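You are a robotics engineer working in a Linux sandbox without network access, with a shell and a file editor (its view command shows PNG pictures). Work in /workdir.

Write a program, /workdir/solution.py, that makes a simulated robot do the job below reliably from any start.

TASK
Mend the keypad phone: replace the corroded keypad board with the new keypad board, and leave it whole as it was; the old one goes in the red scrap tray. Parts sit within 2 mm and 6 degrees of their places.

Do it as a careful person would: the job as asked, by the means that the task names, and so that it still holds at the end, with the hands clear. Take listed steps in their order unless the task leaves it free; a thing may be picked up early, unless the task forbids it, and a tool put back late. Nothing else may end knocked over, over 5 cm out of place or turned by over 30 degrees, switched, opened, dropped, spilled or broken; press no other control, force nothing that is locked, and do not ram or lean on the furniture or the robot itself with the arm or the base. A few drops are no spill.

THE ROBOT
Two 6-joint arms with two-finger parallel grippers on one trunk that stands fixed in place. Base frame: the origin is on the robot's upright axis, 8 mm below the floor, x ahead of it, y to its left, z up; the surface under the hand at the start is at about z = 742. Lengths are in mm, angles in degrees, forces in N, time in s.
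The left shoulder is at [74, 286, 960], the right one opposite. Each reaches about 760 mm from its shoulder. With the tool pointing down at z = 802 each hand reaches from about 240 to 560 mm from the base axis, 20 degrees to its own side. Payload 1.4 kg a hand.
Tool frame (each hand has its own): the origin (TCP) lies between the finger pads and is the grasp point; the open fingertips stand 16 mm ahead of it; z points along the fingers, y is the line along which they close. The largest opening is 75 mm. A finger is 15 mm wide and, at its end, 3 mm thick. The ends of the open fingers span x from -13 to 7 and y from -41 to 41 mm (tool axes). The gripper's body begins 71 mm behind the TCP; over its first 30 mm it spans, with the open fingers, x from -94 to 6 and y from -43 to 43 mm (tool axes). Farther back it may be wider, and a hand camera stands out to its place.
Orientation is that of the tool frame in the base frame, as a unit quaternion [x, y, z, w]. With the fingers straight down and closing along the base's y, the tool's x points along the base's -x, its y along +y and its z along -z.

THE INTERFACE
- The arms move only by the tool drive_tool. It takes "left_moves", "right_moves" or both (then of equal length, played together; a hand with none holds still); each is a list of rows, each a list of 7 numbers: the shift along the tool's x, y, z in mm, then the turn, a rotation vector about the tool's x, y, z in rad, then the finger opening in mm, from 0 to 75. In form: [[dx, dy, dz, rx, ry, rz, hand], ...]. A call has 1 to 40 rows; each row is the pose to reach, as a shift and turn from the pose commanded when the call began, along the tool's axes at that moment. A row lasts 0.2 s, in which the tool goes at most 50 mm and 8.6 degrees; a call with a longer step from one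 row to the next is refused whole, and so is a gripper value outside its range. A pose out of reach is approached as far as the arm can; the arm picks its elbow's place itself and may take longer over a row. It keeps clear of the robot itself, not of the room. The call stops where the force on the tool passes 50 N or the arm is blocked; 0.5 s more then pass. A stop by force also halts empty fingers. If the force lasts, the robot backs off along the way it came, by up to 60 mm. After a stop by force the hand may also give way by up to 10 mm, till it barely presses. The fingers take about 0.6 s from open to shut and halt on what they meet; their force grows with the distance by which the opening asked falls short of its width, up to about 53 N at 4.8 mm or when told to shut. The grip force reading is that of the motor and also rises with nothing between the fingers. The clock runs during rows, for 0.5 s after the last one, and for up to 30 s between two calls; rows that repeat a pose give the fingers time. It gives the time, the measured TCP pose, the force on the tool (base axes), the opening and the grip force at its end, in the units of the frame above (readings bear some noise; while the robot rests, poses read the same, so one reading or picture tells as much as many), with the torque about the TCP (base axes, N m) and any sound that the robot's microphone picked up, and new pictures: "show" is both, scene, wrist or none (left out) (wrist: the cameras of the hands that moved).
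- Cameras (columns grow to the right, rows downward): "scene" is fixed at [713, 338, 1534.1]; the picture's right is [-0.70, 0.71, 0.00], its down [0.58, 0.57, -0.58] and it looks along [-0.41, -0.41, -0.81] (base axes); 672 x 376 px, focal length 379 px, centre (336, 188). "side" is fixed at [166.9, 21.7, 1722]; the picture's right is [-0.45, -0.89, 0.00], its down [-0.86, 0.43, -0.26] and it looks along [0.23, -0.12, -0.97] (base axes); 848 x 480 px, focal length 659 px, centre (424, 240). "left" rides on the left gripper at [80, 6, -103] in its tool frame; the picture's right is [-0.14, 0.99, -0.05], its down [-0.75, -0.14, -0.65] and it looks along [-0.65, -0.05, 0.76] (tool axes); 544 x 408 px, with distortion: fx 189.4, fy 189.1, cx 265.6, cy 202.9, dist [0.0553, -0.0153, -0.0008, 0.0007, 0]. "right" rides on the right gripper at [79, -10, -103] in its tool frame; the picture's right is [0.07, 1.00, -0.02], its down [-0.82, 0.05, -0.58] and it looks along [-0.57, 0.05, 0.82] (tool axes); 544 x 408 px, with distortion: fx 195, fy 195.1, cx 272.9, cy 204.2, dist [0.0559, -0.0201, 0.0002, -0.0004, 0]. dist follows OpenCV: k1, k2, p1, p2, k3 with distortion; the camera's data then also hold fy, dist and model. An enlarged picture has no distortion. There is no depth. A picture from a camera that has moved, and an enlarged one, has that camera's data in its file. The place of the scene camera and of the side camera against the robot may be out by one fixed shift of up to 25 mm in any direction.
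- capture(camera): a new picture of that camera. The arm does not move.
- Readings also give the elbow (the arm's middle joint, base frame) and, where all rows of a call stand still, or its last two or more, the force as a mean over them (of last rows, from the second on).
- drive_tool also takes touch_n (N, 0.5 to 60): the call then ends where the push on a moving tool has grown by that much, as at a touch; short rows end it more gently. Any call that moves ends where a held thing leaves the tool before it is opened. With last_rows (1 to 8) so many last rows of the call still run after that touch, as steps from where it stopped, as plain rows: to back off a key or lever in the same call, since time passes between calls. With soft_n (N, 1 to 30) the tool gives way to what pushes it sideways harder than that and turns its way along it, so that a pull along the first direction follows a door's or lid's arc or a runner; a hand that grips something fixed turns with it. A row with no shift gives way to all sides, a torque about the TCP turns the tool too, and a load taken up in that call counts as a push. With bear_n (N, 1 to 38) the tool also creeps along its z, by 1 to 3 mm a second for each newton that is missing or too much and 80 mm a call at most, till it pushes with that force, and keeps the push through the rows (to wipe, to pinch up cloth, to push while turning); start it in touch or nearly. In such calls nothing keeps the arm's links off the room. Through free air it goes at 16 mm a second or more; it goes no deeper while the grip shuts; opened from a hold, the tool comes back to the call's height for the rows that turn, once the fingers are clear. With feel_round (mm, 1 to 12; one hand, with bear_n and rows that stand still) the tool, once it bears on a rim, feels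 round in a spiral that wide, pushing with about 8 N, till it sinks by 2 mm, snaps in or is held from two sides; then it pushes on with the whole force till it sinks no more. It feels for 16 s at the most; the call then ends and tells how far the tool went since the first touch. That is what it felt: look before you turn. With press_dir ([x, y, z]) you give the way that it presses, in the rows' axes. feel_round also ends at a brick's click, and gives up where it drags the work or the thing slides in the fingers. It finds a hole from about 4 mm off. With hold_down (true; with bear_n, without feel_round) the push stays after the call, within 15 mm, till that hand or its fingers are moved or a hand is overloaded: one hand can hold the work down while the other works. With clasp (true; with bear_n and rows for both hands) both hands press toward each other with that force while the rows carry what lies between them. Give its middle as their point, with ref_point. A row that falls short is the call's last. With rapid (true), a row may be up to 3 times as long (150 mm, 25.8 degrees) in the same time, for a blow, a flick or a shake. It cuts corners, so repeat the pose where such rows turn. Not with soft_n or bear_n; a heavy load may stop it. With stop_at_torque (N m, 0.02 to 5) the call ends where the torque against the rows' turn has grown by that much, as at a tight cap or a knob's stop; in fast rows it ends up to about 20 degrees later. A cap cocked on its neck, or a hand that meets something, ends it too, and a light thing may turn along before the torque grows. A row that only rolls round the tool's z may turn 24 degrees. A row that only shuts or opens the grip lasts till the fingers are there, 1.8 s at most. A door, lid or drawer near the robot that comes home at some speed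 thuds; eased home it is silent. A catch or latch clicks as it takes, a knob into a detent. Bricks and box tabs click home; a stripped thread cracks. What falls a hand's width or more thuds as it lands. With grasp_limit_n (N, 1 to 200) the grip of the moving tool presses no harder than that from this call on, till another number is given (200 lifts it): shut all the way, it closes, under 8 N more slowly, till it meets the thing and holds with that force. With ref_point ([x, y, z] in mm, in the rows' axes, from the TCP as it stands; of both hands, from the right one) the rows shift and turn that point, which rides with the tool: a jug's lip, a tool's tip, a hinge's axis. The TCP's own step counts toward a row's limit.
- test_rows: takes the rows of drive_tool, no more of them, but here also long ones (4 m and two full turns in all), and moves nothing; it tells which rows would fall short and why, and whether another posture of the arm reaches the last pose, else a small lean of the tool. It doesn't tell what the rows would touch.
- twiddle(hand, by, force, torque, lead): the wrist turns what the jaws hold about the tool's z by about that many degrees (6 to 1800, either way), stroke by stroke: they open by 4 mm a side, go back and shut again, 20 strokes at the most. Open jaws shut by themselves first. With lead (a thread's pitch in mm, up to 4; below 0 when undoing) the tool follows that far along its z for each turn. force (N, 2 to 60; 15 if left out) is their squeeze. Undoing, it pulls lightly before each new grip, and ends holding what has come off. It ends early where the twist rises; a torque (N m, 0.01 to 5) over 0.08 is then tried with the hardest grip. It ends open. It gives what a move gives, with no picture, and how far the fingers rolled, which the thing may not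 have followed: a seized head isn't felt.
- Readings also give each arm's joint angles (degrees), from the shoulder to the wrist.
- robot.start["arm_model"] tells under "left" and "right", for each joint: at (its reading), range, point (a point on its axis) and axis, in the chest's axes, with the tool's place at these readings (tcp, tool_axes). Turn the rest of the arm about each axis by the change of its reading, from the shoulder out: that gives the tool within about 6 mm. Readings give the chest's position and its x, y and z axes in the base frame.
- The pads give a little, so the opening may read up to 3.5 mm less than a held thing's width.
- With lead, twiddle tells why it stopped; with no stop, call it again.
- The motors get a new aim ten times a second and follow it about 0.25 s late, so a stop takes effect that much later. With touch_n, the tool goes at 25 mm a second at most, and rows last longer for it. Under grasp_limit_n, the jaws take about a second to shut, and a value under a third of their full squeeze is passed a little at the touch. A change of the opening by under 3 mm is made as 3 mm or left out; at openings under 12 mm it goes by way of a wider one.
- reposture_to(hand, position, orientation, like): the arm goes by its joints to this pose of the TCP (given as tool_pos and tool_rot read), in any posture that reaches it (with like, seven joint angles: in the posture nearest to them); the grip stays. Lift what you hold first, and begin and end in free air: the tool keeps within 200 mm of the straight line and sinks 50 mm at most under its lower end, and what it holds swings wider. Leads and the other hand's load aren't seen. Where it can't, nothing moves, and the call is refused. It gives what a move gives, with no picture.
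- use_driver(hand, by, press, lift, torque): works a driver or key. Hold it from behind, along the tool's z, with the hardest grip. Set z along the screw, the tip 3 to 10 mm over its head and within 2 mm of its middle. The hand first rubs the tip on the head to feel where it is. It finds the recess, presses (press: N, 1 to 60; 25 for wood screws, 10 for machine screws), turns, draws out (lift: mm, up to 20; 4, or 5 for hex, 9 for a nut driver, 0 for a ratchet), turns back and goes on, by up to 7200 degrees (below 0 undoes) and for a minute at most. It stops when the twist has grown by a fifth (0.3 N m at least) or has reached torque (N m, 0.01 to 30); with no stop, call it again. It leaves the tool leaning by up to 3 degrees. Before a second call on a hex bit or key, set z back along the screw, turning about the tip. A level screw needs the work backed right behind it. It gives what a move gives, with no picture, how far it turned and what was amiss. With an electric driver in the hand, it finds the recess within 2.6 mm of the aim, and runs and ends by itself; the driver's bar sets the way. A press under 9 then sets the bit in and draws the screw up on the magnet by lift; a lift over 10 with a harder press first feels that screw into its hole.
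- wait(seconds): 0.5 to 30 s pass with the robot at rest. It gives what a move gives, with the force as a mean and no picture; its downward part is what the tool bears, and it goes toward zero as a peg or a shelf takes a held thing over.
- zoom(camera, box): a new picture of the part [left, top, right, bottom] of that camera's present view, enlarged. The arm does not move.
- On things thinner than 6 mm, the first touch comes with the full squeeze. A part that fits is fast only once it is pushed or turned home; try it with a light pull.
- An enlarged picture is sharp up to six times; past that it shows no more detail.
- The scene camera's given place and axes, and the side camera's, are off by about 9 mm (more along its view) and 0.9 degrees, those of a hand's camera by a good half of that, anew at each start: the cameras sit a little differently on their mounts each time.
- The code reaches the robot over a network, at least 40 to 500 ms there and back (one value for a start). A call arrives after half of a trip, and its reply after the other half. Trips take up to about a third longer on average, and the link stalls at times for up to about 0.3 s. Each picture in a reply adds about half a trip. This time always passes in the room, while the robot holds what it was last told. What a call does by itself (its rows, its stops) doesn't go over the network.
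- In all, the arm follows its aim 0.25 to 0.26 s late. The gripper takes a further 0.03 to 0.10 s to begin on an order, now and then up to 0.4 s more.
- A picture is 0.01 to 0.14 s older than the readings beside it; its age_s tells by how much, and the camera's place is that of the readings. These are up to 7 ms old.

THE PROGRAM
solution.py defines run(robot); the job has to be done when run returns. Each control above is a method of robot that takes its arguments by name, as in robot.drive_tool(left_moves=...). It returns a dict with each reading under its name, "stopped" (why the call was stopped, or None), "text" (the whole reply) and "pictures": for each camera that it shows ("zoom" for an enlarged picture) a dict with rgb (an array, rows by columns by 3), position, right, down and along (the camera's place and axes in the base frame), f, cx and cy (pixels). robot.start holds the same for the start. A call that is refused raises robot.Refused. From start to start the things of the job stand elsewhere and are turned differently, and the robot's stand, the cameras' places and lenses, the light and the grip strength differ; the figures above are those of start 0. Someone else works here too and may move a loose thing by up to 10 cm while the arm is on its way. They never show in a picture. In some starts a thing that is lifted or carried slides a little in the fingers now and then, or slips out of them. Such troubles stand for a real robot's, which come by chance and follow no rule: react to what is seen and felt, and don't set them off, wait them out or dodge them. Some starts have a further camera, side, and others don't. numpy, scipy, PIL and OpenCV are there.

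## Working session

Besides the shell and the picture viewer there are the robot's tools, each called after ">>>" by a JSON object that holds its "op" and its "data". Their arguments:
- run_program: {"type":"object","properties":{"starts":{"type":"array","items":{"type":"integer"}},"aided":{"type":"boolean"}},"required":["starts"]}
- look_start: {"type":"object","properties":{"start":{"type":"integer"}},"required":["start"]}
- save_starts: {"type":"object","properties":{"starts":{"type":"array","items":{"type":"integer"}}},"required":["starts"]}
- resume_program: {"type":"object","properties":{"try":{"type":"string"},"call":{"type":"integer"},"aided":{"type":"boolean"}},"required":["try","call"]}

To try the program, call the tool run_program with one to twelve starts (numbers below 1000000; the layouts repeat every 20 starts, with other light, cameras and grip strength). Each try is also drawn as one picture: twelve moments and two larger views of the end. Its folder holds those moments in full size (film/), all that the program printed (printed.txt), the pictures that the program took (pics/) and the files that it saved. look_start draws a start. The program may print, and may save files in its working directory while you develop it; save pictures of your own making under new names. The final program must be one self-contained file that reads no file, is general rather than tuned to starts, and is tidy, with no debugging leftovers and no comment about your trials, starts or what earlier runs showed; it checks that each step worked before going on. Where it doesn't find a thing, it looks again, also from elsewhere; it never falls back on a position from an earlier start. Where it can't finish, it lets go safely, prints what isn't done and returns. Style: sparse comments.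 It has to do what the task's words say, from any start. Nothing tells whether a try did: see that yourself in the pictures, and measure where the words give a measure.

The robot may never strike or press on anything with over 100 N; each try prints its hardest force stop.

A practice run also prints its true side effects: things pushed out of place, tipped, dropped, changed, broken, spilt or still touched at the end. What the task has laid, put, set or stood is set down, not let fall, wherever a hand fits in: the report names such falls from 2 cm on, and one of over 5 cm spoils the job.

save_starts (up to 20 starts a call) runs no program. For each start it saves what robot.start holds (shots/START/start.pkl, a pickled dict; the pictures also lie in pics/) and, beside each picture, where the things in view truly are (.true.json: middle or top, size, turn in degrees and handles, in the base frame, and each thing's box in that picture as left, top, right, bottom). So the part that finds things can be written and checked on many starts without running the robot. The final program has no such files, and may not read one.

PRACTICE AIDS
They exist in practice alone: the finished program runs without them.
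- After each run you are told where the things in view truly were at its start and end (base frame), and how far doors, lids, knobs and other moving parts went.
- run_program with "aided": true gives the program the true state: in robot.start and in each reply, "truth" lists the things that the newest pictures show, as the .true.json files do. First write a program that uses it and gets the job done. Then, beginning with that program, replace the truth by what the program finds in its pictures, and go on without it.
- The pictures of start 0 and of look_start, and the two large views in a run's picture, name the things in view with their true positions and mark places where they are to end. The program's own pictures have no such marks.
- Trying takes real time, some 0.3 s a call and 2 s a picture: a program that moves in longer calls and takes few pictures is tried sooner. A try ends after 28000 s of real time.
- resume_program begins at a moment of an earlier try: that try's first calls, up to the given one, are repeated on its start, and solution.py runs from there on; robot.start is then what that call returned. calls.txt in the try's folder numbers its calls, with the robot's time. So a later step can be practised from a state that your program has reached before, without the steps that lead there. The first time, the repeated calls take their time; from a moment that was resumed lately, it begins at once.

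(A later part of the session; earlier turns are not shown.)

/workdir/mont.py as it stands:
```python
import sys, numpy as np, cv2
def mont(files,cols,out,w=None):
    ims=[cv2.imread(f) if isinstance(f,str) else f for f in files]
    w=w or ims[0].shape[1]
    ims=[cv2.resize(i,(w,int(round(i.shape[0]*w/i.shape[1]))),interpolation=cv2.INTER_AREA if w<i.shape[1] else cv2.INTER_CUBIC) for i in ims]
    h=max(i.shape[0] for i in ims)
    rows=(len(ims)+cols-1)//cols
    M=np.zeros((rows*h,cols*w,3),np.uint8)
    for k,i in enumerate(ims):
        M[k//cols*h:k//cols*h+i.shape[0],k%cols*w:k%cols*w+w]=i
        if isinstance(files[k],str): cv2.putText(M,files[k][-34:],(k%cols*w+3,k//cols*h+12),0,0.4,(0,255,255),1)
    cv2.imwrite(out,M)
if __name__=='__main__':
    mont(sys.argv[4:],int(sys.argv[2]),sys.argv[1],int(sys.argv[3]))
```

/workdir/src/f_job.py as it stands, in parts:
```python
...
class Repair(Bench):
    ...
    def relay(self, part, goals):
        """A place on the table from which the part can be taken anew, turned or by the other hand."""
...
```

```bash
        return (T for T in poses if self.free(part, T))

    def plan(self, part, start, goal, leans=LEANS):
        """A hand and a grasp (lean, flip) that serve at both poses."""
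        at_holder = min(apart(T, self.holder.pose) for T in (start, goal)) < 5
        for lean, hand, flip in product(leans, self.nearer_first(goal), (0,) if at_holder else (0, 180)):
            grasp = grasp_pose(part.tip, lean, flip)
            if all(hand.reaches(raised(T @ grasp, z)) for z in (45, 0) for T in (start, goal)):
                return hand, lean, flip
        return None

    def pick(self, part, hand, lean, flip):
        seated = part.off(self.seat(part))[0] < 3

        def target(above=0.0):
            T = levelled(part.pose) if tilt_of(part.pose) < 3 else part.pose
            return raised(T @ grasp_pose(part.tip, lean, flip), above)

        hand.opening = min(75, part.size[1] + 22)
        over = part.size[2] - part.tip + 22
        for _ in range(4):
            self.travel(hand, target(over), settle=True)
            if not self.look(hand, part):
                self.search(part)
                raise Trouble(f"the {part.name} has moved")
            if apart(hand.tool, target()) < 3 and abs(gap(hand.tool, target())[5]) < 3:
                break
        hand.go(target(6), step=8, settle=True)
        if not self.look(hand, part) or apart(hand.tool, target()) > 8:
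            raise Trouble(f"the {part.name} has moved")
        for _ in range(3):
            hand.go(target(), step=8, settle=True, touching=not seated)
            if not seated or abs(hand.tool[2, 3] - target()[2, 3]) < 0.8:
                break
        hand.fingers(0, grasp_limit_n=part.squeeze)
        if abs(hand.width - part.size[1] * hand.scale) > 3:
            raise Trouble(f"the grip on the {part.name} is {hand.width:.1f} mm wide")
        hand.held, hand.grip = part, inv(hand.tool) @ part.pose
        start = hand.tool
        if part is self.cover and seated:
            for pull in range(12, 70, 6):
                hand.go(raised(start, pull), step=3)
                if hand.tool[2, 3] > start[2, 3] + 6:
                    break
        elif seated:
            hand.go(raised(start, part.entry), step=1.5, shake=True)
        hand.go(raised(start, max(self.table + 40 - part.pose[2, 3], 15)), step=8, settle=True)
        self.look(hand)

    def release(self, hand, spare=12):
        part, hand.held = hand.held, None
        if part:
            part.pose = hand.tool @ hand.grip
        hand.fingers(hand.width + spare)
        start = hand.tool
        hand.go(raised(start, max(self.table + 70 - start[2, 3], 10)), step=10, settle=True)

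    def set_down(self, hand, goal):
        """Lowers what the hand holds until the arm is borne up, and lets go."""
        target = goal @ inv(hand.grip)
        for depth in (4, 8, 12, 16, 20):
            short = hand.go(raised(target, -depth), step=5, settle=True, touching=True)
            if short > 2.5:
                break
        if not 2.5 < short < 15:
            raise Trouble(f"the {hand.held.name} doesn't come to rest at the height expected")
        hand.go(raised(target, short - depth - 1), touching=True, settle=True)
        self.release(hand, 10)

    def put_on_table(self, hand, goal):
        part = hand.held
        self.travel(hand, raised(goal, 30) @ inv(hand.grip), settle=True)
        self.look(hand)
        self.set_down(hand, goal)
        part.pose = levelled(part.pose)
        if not self.look(hand, part):
            self.search(part)

    def put_in_tray(self, hand, goal):
        part = hand.held
        for _ in range(4):
            self.travel(hand, raised(goal, 40) @ inv(hand.grip), settle=True)
            self.tray.pose = self.tray.pose @ flat(yaw=180 * (abs(wrap(yaw_of(self.tray.pose) - yaw_of(hand.tool @ DOWN))) > 90))
            if not self.look(hand, self.tray):
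                self.search(self.tray)
            goal = min(self.tray_places(), key=lambda T: abs(wrap(yaw_of(T) - yaw_of(goal))))
            if part.off(goal)[0] < 10:
                hand.go(raised(goal, 35) @ inv(hand.grip), settle=True)
                self.set_down(hand, goal)
                return
        raise Trouble("the hand doesn't get over the tray")

    def tray_places(self):
        return [flat(*self.tray.pose[:2, 3], self.table + 3.5, yaw_of(self.tray.pose) + flip) for flip in (0, 180)]

    def put_in_phone(self, hand, goal):
        part = hand.held
        self.travel(hand, raised(goal, part.entry + 4) @ inv(hand.grip), settle=True)
        for _ in range(4):
            self.look(hand)
            for _ in range(4):
                hand.go(raised(goal, part.entry - 2) @ inv(hand.grip), settle=True)
                self.look(hand)
                if part.off(goal)[0] < 0.8:
                    break
            hand.go(raised(goal, -1) @ inv(hand.grip), step=1.2, shake=True, touching=True)
            self.look(hand)
            sideways, height = part.off(goal)
            if sideways < 1.8 and height < (4 if part is self.cover else 2.5):
                break
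            hand.go(raised(goal, part.entry + 2) @ inv(hand.grip), step=2, shake=True)
        else:
            raise Trouble(f"the {part.name} doesn't go into its place")
        self.release(hand)
        if not self.look(hand, part) or part.off(goal)[0] > 1.8 or part.off(goal)[1] > (4 if part is self.cover else 1.8):
            raise Trouble(f"the {part.name} doesn't lie in its place")

    def relay(self, part, goals):
        """A place on the table from which the part can be taken anew, turned or by the other hand."""
        spots = list(self.spots(part, (0, 60, 90, 120, 180, -60, -90, -120)))
        for most in (1, 3, 5, 7):
            for spot in spots:
                first = self.plan(part, levelled(part.pose), spot, LEANS[:most])
                if first and any(self.plan(part, spot, goal, LEANS[:most]) for goal in goals):
                    return spot, first
        raise Trouble(f"no way is found to carry the {part.name}")

    def carry(self, part, goals, put):
        for attempt in range(8):
            try:
                goal, plan = next(((T, p) for T in goals() for p in [self.plan(part, levelled(part.pose), T)] if p), (None, None))
                if plan is None:
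                    spot, plan = self.relay(part, list(goals()))
                    self.pick(part, *plan)
                    self.put_on_table(plan[0], spot)
                    continue
                self.pick(part, *plan)
                put(plan[0], goal)
                return plan
            except Trouble as trouble:
                print(f"Trying again: {trouble}.")
                self.let_go()
        raise Trouble(f"the {part.name} couldn't be moved")

    def let_go(self):
        for hand in self.hands:
            if hand.held or hand.opening == 0:
                self.release(hand)

    def press_cover(self, hand, lean):
        seat = self.seat(self.cover)
        hand.fingers(41 * hand.scale)
        top = seat @ grasp_pose(self.cover.size[2] * hand.scale, lean)
        for force in (15, 25, 36):
            hand.go(raised(top, 6), settle=True)
            self.look(hand, self.cover)
            hand.go(raised(top, -2), step=3, settle=True, touching=True)
            aim = hand.aim
            hand.send([aim] * 15, bear_n=force, press_dir=[float(v) for v in -top[2, :3]])
            heard = hand.heard
            hand.aim = hand.reading
            hand.go(raised(top, 25), settle=True)
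            hand.go(raised(top, 25), settle=True)
            self.look(hand, self.cover)
            if "click" in heard:
                break

    def mend(self):
        self.survey()
        for part in (self.cover, self.frame):
            part.pose = self.seat(part)
            self.carry(part, lambda: (T for T in self.spots(part) if self.nearer_first(T)[0] is self.nearer_first(self.holder.pose)[0]), self.put_on_table)
        self.old.pose = self.seat(self.old)
        self.carry(self.old, self.tray_places, self.put_in_tray)
        for part in (self.new, self.frame, self.cover):
            hand, lean, _ = self.carry(part, lambda: [self.seat(part)], self.put_in_phone)
        self.press_cover(hand, lean)
        for hand in self.hands:
            self.park(hand)


def run(robot):
    Repair(robot).mend()
EOF
cat > dev.py <<'EOF'


# ---- development hooks (not in the final program)
import pickle, traceback, time
np.set_printoptions(precision=1, suppress=True, linewidth=170)
_N=[0]; _CLK=[0]; _FITS=[]
def _p(T): return f"({T[0,3]:.1f},{T[1,3]:.1f},{T[2,3]:.1f} y{yaw_of(T):.1f} t{tilt_of(T):.1f})"
def _draw(pic,shape,T,boxes):
    if not hasattr(pic,'im'): _N[0]+=1; pic.n=_N[0]; pic.im=cv2.resize(pic.rgb[...,::-1],None,fx=1.5,fy=1.5,interpolation=cv2.INTER_CUBIC); pic.fits=[]
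    e=Edges(pic,shape,T,boxes)
    if len(e.P):
        e.match(3); r=e.misfit(T)
        for uv,a,w in zip(e.uv,r,e.weight):
            cv2.circle(pic.im,tuple(np.rint(((uv+.5)*1.5-.5)*16).astype(int).tolist()),16,(0,255,0) if abs(a)<1.2 and w>0 else (255,0,255),-1,cv2.LINE_AA,4)
    cv2.imwrite(f'v{pic.n:03d}.jpg',pic.im)
_fit=fit
def fit(pic,shape,T,reach,boxes=(),**k):
    R,q=_fit(pic,shape,T,reach,boxes,**k); _draw(pic,shape,R,boxes)
    pic.fits.append((shape.astype('f'),T,reach,list(boxes),k,R,q))
    pickle.dump(dict(rgb=cv2.imencode('.jpg',pic.rgb,[1,97,cv2.IMWRITE_JPEG_SAMPLING_FACTOR,cv2.IMWRITE_JPEG_SAMPLING_FACTOR_444])[1],f=pic.f,c=pic.c,hidden=cv2.imencode('.png',pic.hidden)[1],fits=pic.fits,pose=pic.pose),open(f'v{pic.n:03d}.pkl','wb'))
    return R,q
def _wrap(cls,name,before=None,after=None):
    f=getattr(cls,name)
    def g(self,*a,**k):
        if before: before(self,*a,**k)
        r=f(self,*a,**k)
        if after: after(self,r,*a,**k)
        return r
    setattr(cls,name,g)
def _note(self,r,reply):
    _CLK[0]=reply['clock']; self.F=np.array(reply[self.name+'_force'])
    if reply.get('heard') or reply.get('stopped'): print('   !!',round(_CLK[0]),self.name,reply.get('heard'),reply.get('stopped'),self.F)
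_wrap(Hand,'note',after=_note)
_wrap(Hand,'go',after=lambda s,r,*t,**k: print('    go',s.name[0],_p(t[-1]@DOWN),'err',s.tool[:3,3]-t[-1][:3,3],gap(t[-1],s.tool)[3:],'short %.1f'%r,'F',s.F,''.join(x[:2] for x in k if k[x] is True)))
_wrap(Hand,'fingers',after=lambda s,r,o,**k: print('   fingers',round(o,1),s.width))
_wrap(Hand,'calibrate_eye',after=lambda s,r: print('  eye',s.name,r,s.eye[:3,3]))
_wrap(Bench,'measure',after=lambda s,r,h,pic,t,g,reach,**k: print('   v%03d'%pic.n,h.name[0],t.name,'r',reach,'q %.2f'%r[1],gap(g,r[0]),_p(r[0])))
def _look(s,r,h,t=None):
    t=t or h.held
    if t and t is not s.tray and apart(t.pose,s.holder.pose)<30: print('     in holder',t.name,gap(s.seat(t),t.pose),np.array(t.off(s.seat(t))))
_wrap(Bench,'look',after=_look)
_wrap(Bench,'touch_plate',after=lambda s,r,h,l: print('  scale',h.name,'%.4f'%h.scale,'lean',l))
_wrap(Bench,'reconcile',after=lambda s,r: print('  holder',_p(s.holder.pose),*[np.degrees(h.offsets) for h in s.hands]))
def _d(a):
    return _p(a) if isinstance(a,np.ndarray) and a.shape==(4,4) else getattr(a,'name',a if isinstance(a,(int,float)) else '')
for _n in 'search spot pick put_on_table put_in_tray put_in_phone relay press_cover let_go'.split():
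    _wrap(Repair,_n,before=lambda s,*a,_n=_n,**k: print('>',_n,*[_d(x) for x in a],'t',round(_CLK[0])))
_run=run
def run(robot):
    try: _run(robot)
    except Exception: print('CRASH',traceback.format_exc())
    print('END t',round(_CLK[0]),'cpu',round(time.process_time()))
    print(' '*1500)
EOF
cat > mk.sh <<'EOF'
#!/bin/sh
cd /workdir; cat src/*.py > final.py; if [ "$1" = f ]; then cp final.py solution.py; else cat final.py dev.py > solution.py; fi; python3 -c "import solution"
EOF
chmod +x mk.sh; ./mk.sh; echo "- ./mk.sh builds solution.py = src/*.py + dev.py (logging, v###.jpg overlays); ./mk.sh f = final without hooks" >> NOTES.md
```

```text
(no output)
```

>>> {"op": "run_program", "data": {"starts": [4,0,12]}}

```text
start 4: the program ran to its end; ended at 290 s after 194 calls; force stops 0; side effects: none; picture: runs/014_start4/film.png
truly, at the start (base frame, mm): new keypad board middle [321.0, -403.0, 753.0], turned -95.0 degrees; grey rubber keypad middle [269.0, -70.0, 772.0], turned -95.0 degrees; small phone display middle [314.0, -74.0, 770.0], turned -95.0 degrees; black back shell middle [292.0, -72.0, 760.0], turned -95.0 degrees; orange front cover middle [292.0, -72.0, 767.0], turned -95.0 degrees; scrap top [400.0, 220.0, 747.0], turned -148.0 degrees; leaflet middle [516.0, -99.0, 870.0], turned -102.0 degrees; narrow board rest middle [327.0, -401.0, 748.0], turned -95.0 degrees; red scrap tray middle [400.0, 220.0, 755.0], turned -148.0 degrees
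truly, at the end (base frame, mm): new keypad board middle [321.0, -403.0, 753.0], turned -95.0 degrees; grey rubber keypad middle [268.0, -203.0, 764.0], turned -91.0 degrees; small phone display middle [313.0, -203.0, 762.0], turned -90.0 degrees; black back shell middle [292.0, -202.0, 752.0], turned -90.0 degrees; orange front cover middle [292.0, -202.0, 759.0], turned -90.0 degrees; scrap top [400.0, 220.0, 747.0], turned -148.0 degrees; coiled cable middle [347.0, 634.0, 915.0]; red scrap tray middle [400.0, 220.0, 755.0], turned -148.0 degrees; narrow board rest middle [327.0, -401.0, 748.0], turned -95.0 degrees; bottom right small parts cabinet drawer middle [537.0, 644.0, 937.0], slid to 0.0 (shut 0.0, open 125.0); third right small parts cabinet drawer middle [537.0, 644.0, 1010.0], slid to 0.0 (shut 0.0, open 125.0); leaflet middle [614.0, -102.0, 870.0], turned -95.0 degrees; second right small parts cabinet drawer middle [537.0, 644.0, 1083.0], slid to 0.0 (shut 0.0, open 125.0)
truly, parts that move: bottom right small parts cabinet drawer slides from 0 (shut) to 125 (open) mm: 0 at the start, 0 to 0 on the way, 0 at the end; third right small parts cabinet drawer slides from 0 (shut) to 125 (open) mm: 0 at the start, 0 to 0 on the way, 0 at the end; second right small parts cabinet drawer slides from 0 (shut) to 125 (open) mm: 0 at the start, 0 to 0 on the way, 0 at the end
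^^^^^^^^^^^^^^^^^^^^^^^^^^^^^^^^^^^^^^^^^^^^^^^^^^^^^^^^^^^^^^^^^^^^
  File "solution.py", line 586, in travel
    hand.go(*way, target, step=18 if hand.held else 30, settle=settle)
    ~~~~~~~^^^^^^^^^^^^^^^^^^^^^^^^^^^^^^^^^^^^^^^^^^^^^^^^^^^^^^^^^^^
  File "solution.py", line 993, in g
    r=f(self,*a,**k)
  File "solution.py", line 497, in go
    self.send([self.chain.forward(q + SHAKE * a * (-1) ** i)[0] for i, (q, a) in enumerate(zip(joints[::-1], swing[::-1]))][::-1])
    ~~~~~~~~~^^^^^^^^^^^^^^^^^^^^^^^^^^^^^^^^^^^^^^^^^^^^^^^^^^^^^^^^^^^^^^^^^^^^^^^^^^^^^^^^^^^^^^^^^^^^^^^^^^^^^^^^^^^^^^^^^^^^^
  File "solution.py", line 467, in send
    reply = self.robot.drive_tool(**{self.name + "_moves": rows}, **options)
           ~~~~~~~~~~~~^^
Refused: row 6 steps farther than a row can; nothing moved

END t 289 cpu 117

start 0: the program ran to its end; ended at 251 s after 116 calls; force stops 0; side effects: kp board old was dropped, not set down; picture: runs/014_start0/film.png
truly, at the start (base frame, mm): new keypad board middle [394.0, -358.0, 752.0], turned 97.0 degrees; grey rubber keypad middle [374.0, -99.0, 772.0], turned -101.0 degrees; small phone display middle [420.0, -108.0, 770.0], turned -101.0 degrees; black back shell middle [398.0, -104.0, 759.0], turned -101.0 degrees; orange front cover middle [398.0, -104.0, 766.0], turned -101.0 degrees; scrap top [499.0, 174.0, 746.0], turned -106.0 degrees; narrow board rest middle [389.0, -360.0, 746.0], turned -90.0 degrees; red scrap tray middle [499.0, 174.0, 755.0], turned -106.0 degrees; leaflet middle [632.0, -152.0, 877.0], turned -102.0 degrees
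truly, at the end (base frame, mm): new keypad board middle [394.0, -358.0, 752.0], turned 97.0 degrees; white mid frame middle [270.0, -270.0, 745.0], turned -101.0 degrees; grey rubber keypad middle [247.0, -266.0, 751.0], turned -101.0 degrees; small phone display middle [292.0, -275.0, 749.0], turned -101.0 degrees; gold earpiece middle [320.0, -280.0, 749.0], turned -101.0 degrees; black back shell middle [398.0, -104.0, 759.0], turned -101.0 degrees; orange front cover middle [379.0, -210.0, 752.0], turned -101.0 degrees; corroded keypad board middle [412.0, -106.0, 765.0], turned -103.0 degrees; scrap top [499.0, 174.0, 746.0], turned -106.0 degrees; narrow board rest middle [389.0, -360.0, 746.0], turned -90.0 degrees; leaflet middle [632.0, -152.0, 877.0], turned -102.0 degrees; red scrap tray middle [499.0, 174.0, 755.0], turned -106.0 degrees
left 30 0 t 247
    go l (407.8,-88.6,944.0 y-7.6 t33.2) err [-0.   0.6  3.8] [ 0.1 -0.2  0.1] short 3.9 F [-1.3  2.  -0.6] se
   v035 l phone holder r 4 q 0.00 [-0. -0.  0. -0.  0. -0.] (408.9,-87.8,746.9 y-8.5 t0.0)
   v035 l phone holder r 12 q 0.00 [-0. -0.  0. -0.  0. -0.] (408.9,-87.8,746.9 y-8.5 t0.0)
   v035 l phone holder r 25 q 0.00 [-0. -0.  0. -0.  0. -0.] (408.9,-87.8,746.9 y-8.5 t0.0)
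Trying again: the holder isn't seen.
> let_go t 251
CRASH Traceback (most recent call last):
  File "solution.py", line 1017, in run
    try: _run(robot)
         ~~~~^^^^^^^
  File "solution.py", line 967, in run
    Repair(robot).mend()
    ~~~~~~~~~~~~~~~~~~^^
  File "solution.py", line 958, in mend
    self.carry(self.old, self.tray_places, self.put_in_tray)
    ~~~~~~~~~~^^^^^^^^^^^^^^^^^^^^^^^^^^^^^^^^^^^^^^^^^^^^^^
  File "solution.py", line 927, in carry
    raise Trouble(f"the {part.name} couldn't be moved")
<run_path>.Trouble: the corroded board couldn't be moved

END t 251 cpu 5

start 12: the program ran to its end; ended at 274 s after 162 calls; force stops 0; side effects: none; picture: runs/014_start12/film.png
truly, at the start (base frame, mm): new keypad board middle [484.0, -292.0, 740.0], turned -101.0 degrees; grey rubber keypad middle [352.0, -21.0, 758.0], turned -96.0 degrees; small phone display middle [396.0, -25.0, 757.0], turned -96.0 degrees; black back shell middle [374.0, -23.0, 747.0], turned -96.0 degrees; orange front cover middle [374.0, -23.0, 753.0], turned -96.0 degrees; scrap top [431.0, 319.0, 734.0], turned -113.0 degrees; narrow board rest middle [486.0, -293.0, 734.0], turned -76.0 degrees; leaflet middle [613.0, -21.0, 858.0], turned -100.0 degrees; red scrap tray middle [431.0, 319.0, 742.0], turned -113.0 degrees
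truly, at the end (base frame, mm): new keypad board middle [484.0, -292.0, 740.0], turned -101.0 degrees; grey rubber keypad middle [343.0, -128.0, 751.0], turned -96.0 degrees; small phone display middle [388.0, -132.0, 749.0], turned -96.0 degrees; black back shell middle [366.0, -130.0, 739.0], turned -96.0 degrees; orange front cover middle [366.0, -130.0, 745.0], turned -96.0 degrees; scrap top [431.0, 319.0, 734.0], turned -113.0 degrees; leaflet middle [613.0, -21.0, 858.0], turned -100.0 degrees; red scrap tray middle [431.0, 319.0, 742.0], turned -113.0 degrees; narrow board rest middle [486.0, -293.0, 734.0], turned -76.0 degrees; privacy film pack middle [54.0, -673.0, 639.0], turned -6.0 degrees
truly, parts that move: bottom right small parts cabinet drawer slides from 0 (shut) to 125 (open) mm: 0 at the start, 0 to 0 on the way, 0 at the end
> relay mid frame  t 274
Trying again: no way is found to carry the mid frame.
> let_go t 274
> relay mid frame  t 274
Trying again: no way is found to carry the mid frame.
> let_go t 274
> relay mid frame  t 274
Trying again: no way is found to carry the mid frame.
> let_go t 274
CRASH Traceback (most recent call last):
  File "solution.py", line 1017, in run
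    try: _run(robot)
         ~~~~^^^^^^^
  File "solution.py", line 967, in run
    Repair(robot).mend()
    ~~~~~~~~~~~~~~~~~~^^
  File "solution.py", line 956, in mend
    self.carry(part, lambda: (T for T in self.spots(part) if self.nearer_first(T)[0] is self.nearer_first(self.holder.pose)[0]), self.put_on_table)
    ~~~~~~~~~~^^^^^^^^^^^^^^^^^^^^^^^^^^^^^^^^^^^^^^^^^^^^^^^^^^^^^^^^^^^^^^^^^^^^^^^^^^^^^^^^^^^^^^^^^^^^^^^^^^^^^^^^^^^^^^^^^^^^^^^^^^^^^^^^^^^^^
  File "solution.py", line 927, in carry
    raise Trouble(f"the {part.name} couldn't be moved")
<run_path>.Trouble: the mid frame couldn't be moved

END t 274 cpu 1743
```

```bash
cd /workdir && head -c 7500 runs/014_start4/printed.txt | cut -c1-170; echo; echo =====; grep -n -A12 "fingers 0" runs/014_start12/printed.txt | head -16 | cut -c1-170; echo ====; grep -n -A9 "fingers 0" runs/014_start0/printed.txt | head -50 | cut -c1-170
```

```text
    go l (250.0,400.0,930.0 y0.0 t0.0) err [-4.4 -0.3 -0.5] [-0.3  0.8  0.1] short -0.5 F [-1.9 -1.6 -0.3] 
    go r (250.0,-400.0,930.0 y0.0 t0.0) err [-0.1 -0.5  0.1] [0.5 0.6 0.2] short 0.1 F [ 2.8  0.2 -0.4] 
> search front cover t 7
    go r (271.0,-83.0,956.0 y0.0 t0.0) err [-0.7  0.3  0.5] [-0.9 -0.   0. ] short 0.5 F [-1.1 -1.3 -1.2] 
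> spot right front cover t 12
   v001 r front cover r 14 q 0.78 [-10.7  -4.8  23.9   5.2  -2.9   0.6] (302.6,-49.8,769.9 y-5.1 t5.9)
   v001 r front cover r 14 q 0.30 [ 3.7  4.  16.2  1.4 -2.1  1.1] (309.6,-49.7,762.2 y175.5 t2.5)
    go r (272.2,-177.6,926.0 y-5.1 t0.0) err [-0.3  1.7 -0.4] [0.3 0.9 0.1] short -0.4 F [2.3 0.9 0.3] 
  eye right True [ 82.7 -15.  -94.4]
> spot right front cover t 16
   v003 r front cover r 14 q 0.93 [-8.1 -9.  15.1  0.5 -2.1 -1.4] (300.1,-65.3,761.1 y-5.2 t2.2)
   v003 r front cover r 14 q 0.42 [ 2.4  8.7 14.5 -1.2  1.8 -1.2] (305.9,-65.4,760.5 y175.0 t2.2)
  holder (287.1,-67.8,748.7 y-5.2 t0.0) [-0. -0. -0.  0.  0.  0.] [ 0.   0.7  0.7  0.7 -0.6 -0. ]
    go r (288.1,-67.9,819.7 y-5.2 t0.0) err [-0.4 -0.1 -0.8] [ 0.2  0.2 -0.2] short -0.8 F [-0.2 -0.2 -1.1] se
   v004 r phone holder r 4 q 0.88 [-4.5  3.7  0.1  1.  -0.5 -0.2] (283.0,-63.6,748.8 y-5.5 t1.1)
    go r (288.1,-67.9,804.7 y-5.2 t0.0) err [-0.2 -0.5 -0.5] [ 0.1 -0.1  0.2] short -0.5 F [0.6 0.5 0.5] se
    go r (288.1,-67.9,760.7 y-5.2 t0.0) err [1.7 1.7 3.8] [-0.4 -0.3  0. ] short 3.9 F [0.7 1.  3.5] seto
   v005 r phone holder r 4 q 0.98 [-1.3  0.9 -0.9  0.2 -0.1  0. ] (285.9,-66.7,747.8 y-5.2 t0.2)
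   v005 r phone holder r 4 q 0.98 [-0.4 -0.1  0.5  0.   0.   0. ] (286.7,-67.8,749.2 y-5.2 t0.0)
  scale right 0.9954 lean 0
    go r (288.1,-67.9,819.7 y-5.2 t0.0) err [-1.1 -3.6 -5.1] [0.6 0.6 0. ] short -5.3 F [ 0.6  0.9 -1.8] 
  holder (276.8,-70.7,745.0 y-3.3 t0.0) [-0. -0. -0.  0.  0.  0.] [-0.   0.9  1.6  0.4 -0.5 -2.1]
    go r (250.0,-400.0,927.0 y0.0 t0.0) err [-0.7  1.6 -0.7] [ 0.3 -0.2  0.1] short -0.7 F [-0.8  1.  -0.5] 
    go l (265.3,60.1,923.0 y-3.3 t0.0) err [0.2 1.5 0.6] [ 0.8  0.2 -0.2] short 0.6 F [-0.8  1.3  0.7] 
  eye left True [  86.9    4.3 -105.5]
> spot left front cover t 40
   v007 l front cover r 14 q 0.91 [-14.2  13.2  22.3  -1.1  -3.4   1.7] (287.6,-90.8,765.3 y-9.5 t3.6)
   v007 l front cover r 14 q 0.41 [ 10.1 -11.6  20.1   5.7  -1.3  -0.5] (291.3,-93.2,763.1 y168.1 t5.8)
  holder (284.0,-77.2,746.3 y-5.8 t0.0) [-1.4  1.1  0.9  1.2 -1.1  2.2] [-1.8  0.7  1.6  0.6 -0.5 -1.4]
    go l (285.0,-77.3,817.3 y-5.8 t0.0) err [-1.1  1.  -1. ] [-0.3  0.2  0.1] short -1.1 F [-2.1  2.4 -0.6] se
   v008 l phone holder r 4 q 0.86 [ 1.  -1.6 -0.4 -0.6 -0.6  0.3] (284.8,-78.9,745.8 y-5.6 t0.9)
    go l (285.0,-77.3,802.3 y-5.8 t0.0) err [-1.5  1.2 -1.9] [-0.1  0.3 -0.1] short -2.0 F [-0.8  1.7 -0.3] se
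    go l (285.0,-77.3,758.3 y-5.8 t0.0) err [ 1.5 -1.9  4. ] [ 0.4 -0.3  0.1] short 4.2 F [ 0.1 -0.6  0.9] seto
   v009 l phone holder r 4 q 0.97 [-1.2  0.3 -0.1 -0.2 -0.4 -0. ] (282.8,-76.8,746.1 y-5.8 t0.4)
   v009 l phone holder r 4 q 0.97 [ 0. -0. -0. -0.  0. -0.] (284.0,-77.2,746.2 y-5.8 t0.0)
  scale left 0.9958 lean 0
    go l (285.0,-77.3,817.3 y-5.8 t0.0) err [-0.9  2.4 -7.2] [-0.5  0.7  0.3] short -7.4 F [ 0.   0.3 -1.7] 
  holder (282.6,-76.1,745.0 y-5.3 t0.0) [-1.5  1.4  0.6  1.8 -1.2  2.4] [-1.5  0.9  1.7  0.4 -0.5 -1.6]
    go l (204.5,152.1,923.0 y-5.3 t0.0) err [ 3.1 -4.2 -0.2] [ 0.1 -0.5  0.1] short -0.0 F [ 1.  -0.6  0.2] 
> spot left scrap tray t 61
   v010 l scrap tray r 14 q 0.50 [ 0.2  6.3 -6.1  0.6  0.1  0.6] (280.6,-63.6,736.8 y-5.1 t0.6)
   v010 l scrap tray r 14 q 0.51 [ 1.9 -5.4 -7.1 -0.3 -0.3  0.4] (278.4,-64.2,735.8 y174.7 t0.4)
    go l (280.8,-69.9,923.0 y-5.3 t0.0) err [2.1 0.3 4.9] [ 0.8 -0.5  0.3] short 5.1 F [-2.3  2.8  0.1] 
> spot left scrap tray t 65
   v011 l scrap tray r 14 q 0.95 [-3.6  0.8 -9.3  0.5 -0.1  0.6] (279.8,-78.7,733.7 y-5.4 t0.6)
   v011 l scrap tray r 14 q 0.66 [ 7.1 -0.6 -9.5  0.1  0.1  0.6] (276.3,-78.5,733.5 y174.6 t0.2)
    go l (250.0,400.0,927.0 y0.0 t0.0) err [-2.1 -1.9 -1. ] [-0.1  0.  -0.1] short -1.1 F [-1.5 -2.2 -1.7] 
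    go r (163.6,-286.0,923.0 y-5.3 t0.0) err [ 16.5 -19.3   1.3] [-0.4 -0.5 -0.8] short 1.6 F [ 1.7 -1.9  0.2] 
> spot right new board t 73
> search new board t 73
    go r (141.9,-656.2,923.0 y-5.3 t0.0) err [ 17.7 -19.8   5.3] [ 0.9 -0.  -0.4] short 5.8 F [-0.9  2.8 -0.6] 
> spot right new board t 78
   v012 r new board r 14 q 0.98 [ 4.8  8.1 -7.2 -1.4  1.9  2.1] (291.5,-413.5,735.8 y-5.7 t2.3)
   v012 r new board r 14 q 0.36 [-4.5 -7.5 -6.6  1.5 -2.2  2.4] (291.1,-414.1,736.4 y174.6 t2.7)
    go r (257.5,-410.3,923.0 y-5.3 t0.0) err [ 14.8 -19.6   0.2] [-0.4  0.5 -0.4] short 0.5 F [ 0.6  0.  -0.1] 
> spot right new board t 83
   v013 r new board r 14 q 0.95 [-0.1  0.4 -1.2 -1.   0.5  0.4] (303.0,-412.8,741.8 y-5.6 t1.1)
   v013 r new board r 14 q 0.29 [ 0.  -0.4 -1.4  0.8 -0.5  0.3] (303.0,-412.8,741.6 y174.3 t1.0)
> pick front cover right 0 0 t 83
    go r (283.6,-76.2,807.6 y-5.3 t0.0) err [  9.6 -20.1  -0.4] [ 0.4  0.3 -0.6] short -0.6 F [-2.  -1.1  0.1] se
   v014 r phone holder r 4 q 0.82 [-0.5 -0.1 -0.2  0.2  0.1 -0.1] (282.1,-76.2,744.8 y-5.4 t0.3)
   v014 r front cover r 4 q 0.84 [ 0.7  1.  -1.4  2.3 -0.8 -0.1] (283.4,-75.1,750.1 y-5.5 t2.5)
     in holder front cover [ 0.7  1.  -1.4  2.3 -0.8 -0.1] [1.4 3.3]
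    go r (284.4,-75.2,806.2 y-5.5 t0.0) err [  6.  -10.2  -0.7] [ 0.1  0.1 -0.2] short -0.9 F [0.6 1.4 0.1] se
   v015 r phone holder r 4 q 0.97 [0.6 0.7 0.5 0.2 0.1 0. ] (283.3,-75.4,745.5 y-5.3 t0.2)
   v015 r front cover r 4 q 0.95 [-1.  -1.2  1.8 -2.9  0.8  0.2] (282.3,-76.3,751.9 y-5.3 t0.5)
     in holder front cover [-0.3 -0.2  0.4 -0.5 -0.   0. ] [0.4 0.7]
    go r (283.3,-76.4,808.0 y-5.3 t0.0) err [ 3.  -4.2 -0.2] [ 0.2 -0.2 -0.1] short -0.2 F [ 0.2 -1.  -0.7] se
   v016 r phone holder r 4 q 0.98 [-0.1  0.1  0.1 -0.2 -0.2 -0. ] (282.5,-76.0,745.0 y-5.3 t0.2)
   v016 r front cover r 4 q 0.94 [ 0.1  0.1 -0.2  0.1  0.1 -0. ] (282.4,-76.3,751.7 y-5.3 t0.5)
     in holder front cover [-0.2 -0.2  0.2 -0.5  0.1 -0. ] [0.3 0.5]
    go r (283.4,-76.4,807.8 y-5.3 t0.0) err [ 1.2 -2.7  0.3] [-0.   0.2 -0. ] short 0.3 F [-0.5 -0.7  0.4] se
   v017 r phone holder r 4 q 0.98 [ 0.2 -0.4 -0.2  0.1  0.1 -0.1] (282.8,-76.6,744.8 y-5.4 t0.1)
   v017 r front cover r 4 q 0.93 [ 0.  0.  0. -0.  0. -0.] (282.4,-76.3,751.7 y-5.3 t0.5)
     in holder front cover [-0.2 -0.2  0.2 -0.5  0.1 -0. ] [0.3 0.5]
    go r (283.4,-76.3,778.7 y-5.3 t0.0) err [ 1.  -1.8  0. ] [ 0.   0.1 -0. ] short -0.0 F [-0.3  1.2  0. ] se
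   v018 r phone holder r 4 q 0.97 [-0.7  0.2  0.3  0.2 -0.1  0.1] (282.0,-75.9,745.3 y-5.2 t0.2)
   v018 r front cover r 4 q 0.93 [ 0.1  0.  -0.1 -0.1  0.  -0. ] (282.5,-76.3,751.6 y-5.3 t0.5)
     in holder front cover [-0.2 -0.2  0.1 -0.5  0.1 -0. ] [0.2 0.5]
    go r (283.5,-76.3,772.6 y-5.3 t0.0) err [-0.2 -0.4 -0.6] [-0.  -0.  -0.1] short -0.6 F [-0.8 -0.7  0.3] se
   fingers 0 51.1
    go r (283.3,-76.4,784.2 y-5.3 t0.2) err [ -0.7  -0.6 -10.9] [ 0.1  0.2 -0.1] short -11.1 F [-0.2  1.3 -6.3] 
    go r (283.3,-76.4,790.2 y-5.3 t0.2) err [ -0.7  -0.5 -16.6] [ 0.1  0.2 -0.1] short -16.8 F [-0.1  1.4 -8.8] 
    go r (283.3,-76.4,796.2 y-5.3 t0.2) err [ -0.5  -0.6 -22.3] [ 0.1  0.2 -0.1] short -22.6 F [  0.5   0.7 -11.6] 
   !! 118 right pop None [-0.9 -0.3 -1.9]
    go r (283.3,-76.4,802.2 y-5.3 t0.2) err [ 0.4 -0.1 -3.6] [-0.  0.  0.] short -3.6 F [-0.9 -0.3 -1.9] 
    go r (283.3,-76.4,797.5 y-5.3 t0.2) err [ 0.7 -1.4 -2.6

=====
67:   fingers 0 51.0
68-    go r (376.4,-22.2,777.1 y-5.1 t0.1) err [ -0.7  -0.5 -11.4] [ 0.   0.1 -0. ] short -11.4 F [-0.5  0.9 -0.9] 
69-    go r (376.4,-22.2,783.1 y-5.1 t0.1) err [ -0.7  -0.9 -17.1] [ 0.   0.2 -0. ] short -17.1 F [-0.7  0.8 -4.5] 
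70-   !! 111 right pop None [ 0.4  0.7 -2.1]
71-    go r (376.4,-22.2,789.1 y-5.1 t0.1) err [ -4.   -2.7 -10.4] [ 0.7  0.8 -0. ] short -10.4 F [ 0.4  0.7 -2.1] 
72-    go r (376.4,-22.2,790.6 y-5.1 t0.1) err [-0.8 -1.6 -6.5] [0.4 0.2 0.3] short -6.5 F [ 1.7  1.2 -1.5] se
73-   v016 r front cover r 4 q 0.95 [ 0.2 -0.2  0.1 -0.1  0.   0. ] (374.6,-23.9,763.0 y-5.6 t0.8)
74-   v016 r phone holder r 4 q 0.83 [-0.7  0.6  0.5  0.1  0.   0.1] (374.7,-21.2,737.9 y-5.2 t0.1)
75-     in holder front cover [ 0.2 -2.6 18.6 -0.8  0.2 -0.4] [ 3.  19.2]
76-> put_on_table right (365.2,-131.4,729.4 y-5.3 t0.0) t 115
77-    go r (366.0,-131.6,780.4 y-5.1 t0.3) err [0.3 1.1 0.9] [-0.2 -0.3 -0.5] short 0.9 F [-0.4  0.2 -1.5] se
78-   v017 r front cover r 4 q 0.96 [-0.1  0.   0.   0.1  0.1  0. ] (365.5,-130.1,760.4 y-4.8 t0.3)
79-    go r (366.1,-131.6,746.4 y-5.1 t0.3) err [3.6 2.6 9.5] [-0.6 -0.5  0.2] short 9.5 F [-0.1  0.5  4.7] seto
====
68:   fingers 0 52.6
69-    go r (409.6,-88.2,786.7 y-8.8 t0.1) err [ -0.1  -0.4 -11.7] [0.1 0.1 0. ] short -11.6 F [-0.2  0.7 -2.7] 
70-   !! 103 right pop None [ 0.  -0.5 -0.5]
71-    go r (409.6,-88.2,792.7 y-8.8 t0.1) err [-1.1 -1.3 -7.3] [0.4 0.6 0. ] short -7.0 F [ 0.  -0.5 -0.5] 
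72-    go r (409.6,-88.2,799.9 y-8.8 t0.1) err [-0.4 -1.3 -1.1] [0.2 0.1 0. ] short -1.1 F [ 0.3  0.  -0.6] se
73-   v016 r front cover r 4 q 0.80 [-0.7 -0.4  0.  -0.5  0.1 -0. ] (407.7,-89.4,777.8 y-8.6 t0.7)
74-   v016 r phone holder r 4 q 0.97 [-0.1  0.   0.2 -0.   0.1 -0. ] (408.8,-87.8,747.1 y-8.5 t0.1)
75-     in holder front cover [-1.  -1.8 24.  -0.7  0.1 -0.1] [ 2.1 24.4]
76-> put_on_table right (392.7,-196.6,738.9 y-8.5 t0.0) t 107
77-    go r (394.1,-196.9,789.9 y-8.7 t0.5) err [-0.1  0.5 -0.5] [-0.1  0.1  0. ] short -0.5 F [ 1.3 -1.1 -0.3] se
--
94:   fingers 0 44.8
95-    go r (408.3,-88.5,783.4 y-8.5 t0.2) err [-0.1 -0.4 -0.6] [0.2 0.1 0.2] short -0.5 F [ 0.3  0.  -0.2] sh
96-    go r (408.3,-88.5,792.7 y-8.5 t0.2) err [-0.1  0.  -0.5] [-0.1  0.1 -0.2] short -0.5 F [-1.4 -1.3 -0.1] se
97-   v021 r mid frame r 4 q 0.87 [ 0.4 -0.6 -0.   0.5 -0.1 -0.1] (408.8,-88.4,778.4 y-8.4 t0.4)
98-   v021 r phone holder r 4 q 0.97 [ 1.  -0.3 -0.2  0.1 -0.  -0.1] (409.9,-88.3,746.7 y-8.6 t0.1)
99-     in holder mid frame [-1.  -0.2 19.1  0.3  0.   0.2] [ 1.2 19.2]
100-> put_on_table right (282.0,-261.0,738.9 y-8.5 t0.0) t 153
101-    go r (281.3,-261.0,782.8 y-8.4 t0.3) err [-0.4  0.3 -0.1] [-0.1  0.2  0.1] short -0.0 F [ 1.   0.2 -1.5] se
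102-   v022 r mid frame r 4 q 0.84 [ 0.  -0.  -0.1 -0.1  0.1  0. ] (281.5,-260.7,768.8 y-8.6 t0.3)
103-    go r (281.3,-261.0,748.8 y-8.4 t0.2) err [3.8 1.1 5.9] [-0.1 -0.4  0. ] short 5.8 F [0.1 0.3 7.1] seto
--
118:   fingers 0 42.8
119-    go r (408.6,-87.8,784.5 y-8.5 t0.1) err [0.8 0.4 0.5] [-0.1 -0.1  0.1] short 0.5 F [1.3 0.2 0.2] sh
120-    go r (408.6,-87.8,794.3 y-8.5 t0.1) err [-0.1 -0.7 -1.6] [0.  0.1 0.1] short -1.6 F [ 1.   0.8 -0.2] se
121-   v026 r corroded board r 4 q 0.92 [-0.5  0.1  0.3 -0.1 -0.1  0.1] (408.1,-88.3,777.6 y-8.5 t0.3)
122-   v026 r phone holder r 4 q 0.96 [ 0.1 -0.1  0.1  0.1  0.   0. ] (409.0,-88.0,747.0 y-8.5 t0.1)
123-     in holder corroded board [-0.9 -0.4 21.5 -0.3  0.1 -0. ] [ 1.  21.7]
124-> put_in_tray right (424.0,-90.0,742.4 y-9.5 t0.0) t 202
125-    go r (424.4,-90.2,797.4 y-9.6 t0.3) err [ 0.2 -0.4  0.1] [ 0.2  0.1 -0. ] short 0.2 F [ 2.9  1.3 -1.2] se
126-   v027 r corroded board r 4 q 0.90 [-0.2 -0.1  0.5  0.4  0.5  0.2] (423.9,-90.5,783.0 y-9.2 t0.5)
127-   v027 r phone holder r 4 q 0.97 [ 0.8 -0.8  0.4 -0.  -0.2 -0.1] (409.6,-88.7,747.3 y-8.6 t0.2)
```

View /workdir/runs/014_start4/film.png

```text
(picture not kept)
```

```bash
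cd /workdir
ls runs/002_start0 runs/003_start0 runs/005_start0 runs/007_start0 view | head -70; grep -n "^>\|Trying\|!!" runs/014_start4/printed.txt | sed -n 8,40p; sed -n 20,45p runs/014_start4/calls.txt | cut -c1-250
```

```text
runs/002_start0:
calls.txt
film
film.png
pics
printed.txt
solution.py
z_ph.png
z_s1.png
z_s2.png
z_s3.png
z_s4.png
z_s5.png
z_s6.png
z_s7.png
z_s8.png

runs/003_start0:
a.pkl
a.png
a2.pkl
a2.png
calls.txt
film
film.png
pics
printed.txt
sc.pkl
sc.png
sc0.pkl
sc0.png
solution.py
w0.pkl
w0.png
w25.pkl
w25.png
w50.pkl
w50.png

runs/005_start0:
calls.txt
film
film.png
g.pkl
g.png
h.pkl
h.png
i.pkl
i.png
pics
printed.txt
scene1.pkl
scene1.png
scene2.pkl
scene2.png
side2.pkl
side2.png
solution.py

runs/007_start0:
calls.txt
cover_a.pkl
cover_a.png
film
film.png
frame_a.pkl
frame_a.png
frame_b.pkl
frame_b.png
frame_c.pkl
50:> search new board t 73
52:> spot right new board t 78
56:> spot right new board t 83
59:> pick front cover right 0 0 t 83
85:   !! 118 right pop None [-0.9 -0.3 -1.9]
91:> put_on_table right (270.6,-205.5,737.0 y-5.3 t0.0) t 122
99:> pick mid frame right 0 0 t 143
105:> search mid frame t 149
107:> spot right mid frame t 152
118:> spot left mid frame t 161
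125:> spot right mid frame t 169
136:> spot left mid frame t 178
145:> spot right mid frame t 186
155:> spot right mid frame t 190
165:> spot right mid frame t 195
172:Trying again: the mid frame has moved.
173:> let_go t 195
174:> pick mid frame right 0 180 t 195
178:> search mid frame t 203
180:> spot right mid frame t 208
189:Trying again: the mid frame has moved.
190:> let_go t 208
191:> relay mid frame  t 208
192:> pick mid frame right 30 180 t 208
196:> search mid frame t 249
198:> spot right mid frame t 255
208:> spot right mid frame t 261
218:> spot right mid frame t 268
228:> spot right mid frame t 273
230:> spot right mid frame t 276
234:> spot right mid frame t 278
239:Trying again: the mid frame has moved.
240:> let_go t 278
20 35.5 s drive_tool
21 39.3 s drive_tool
22 40.3 s wait
23 40.4 s zoom
24 40.5 s capture
25 40.7 s zoom
26 46.5 s drive_tool
27 46.6 s zoom
28 50.4 s drive_tool
29 55.2 s drive_tool
30 55.3 s zoom
31 56.6 s drive_tool
32 59.9 s drive_tool
33 61.0 s wait
34 61.0 s capture
35 61.2 s zoom
36 64.3 s drive_tool
37 65.4 s wait
38 65.5 s capture
39 65.6 s zoom
40 70.3 s drive_tool
41 72.1 s drive_tool
42 73.1 s wait
43 73.2 s capture
44 73.3 s capture
45 73.5 s capture
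```

```bash
cd /workdir && python3 mont.py view/a.png 3 640 runs/002_start0/z_s{1,2,3,4,5,6}.png
```

```text
(no output)
```

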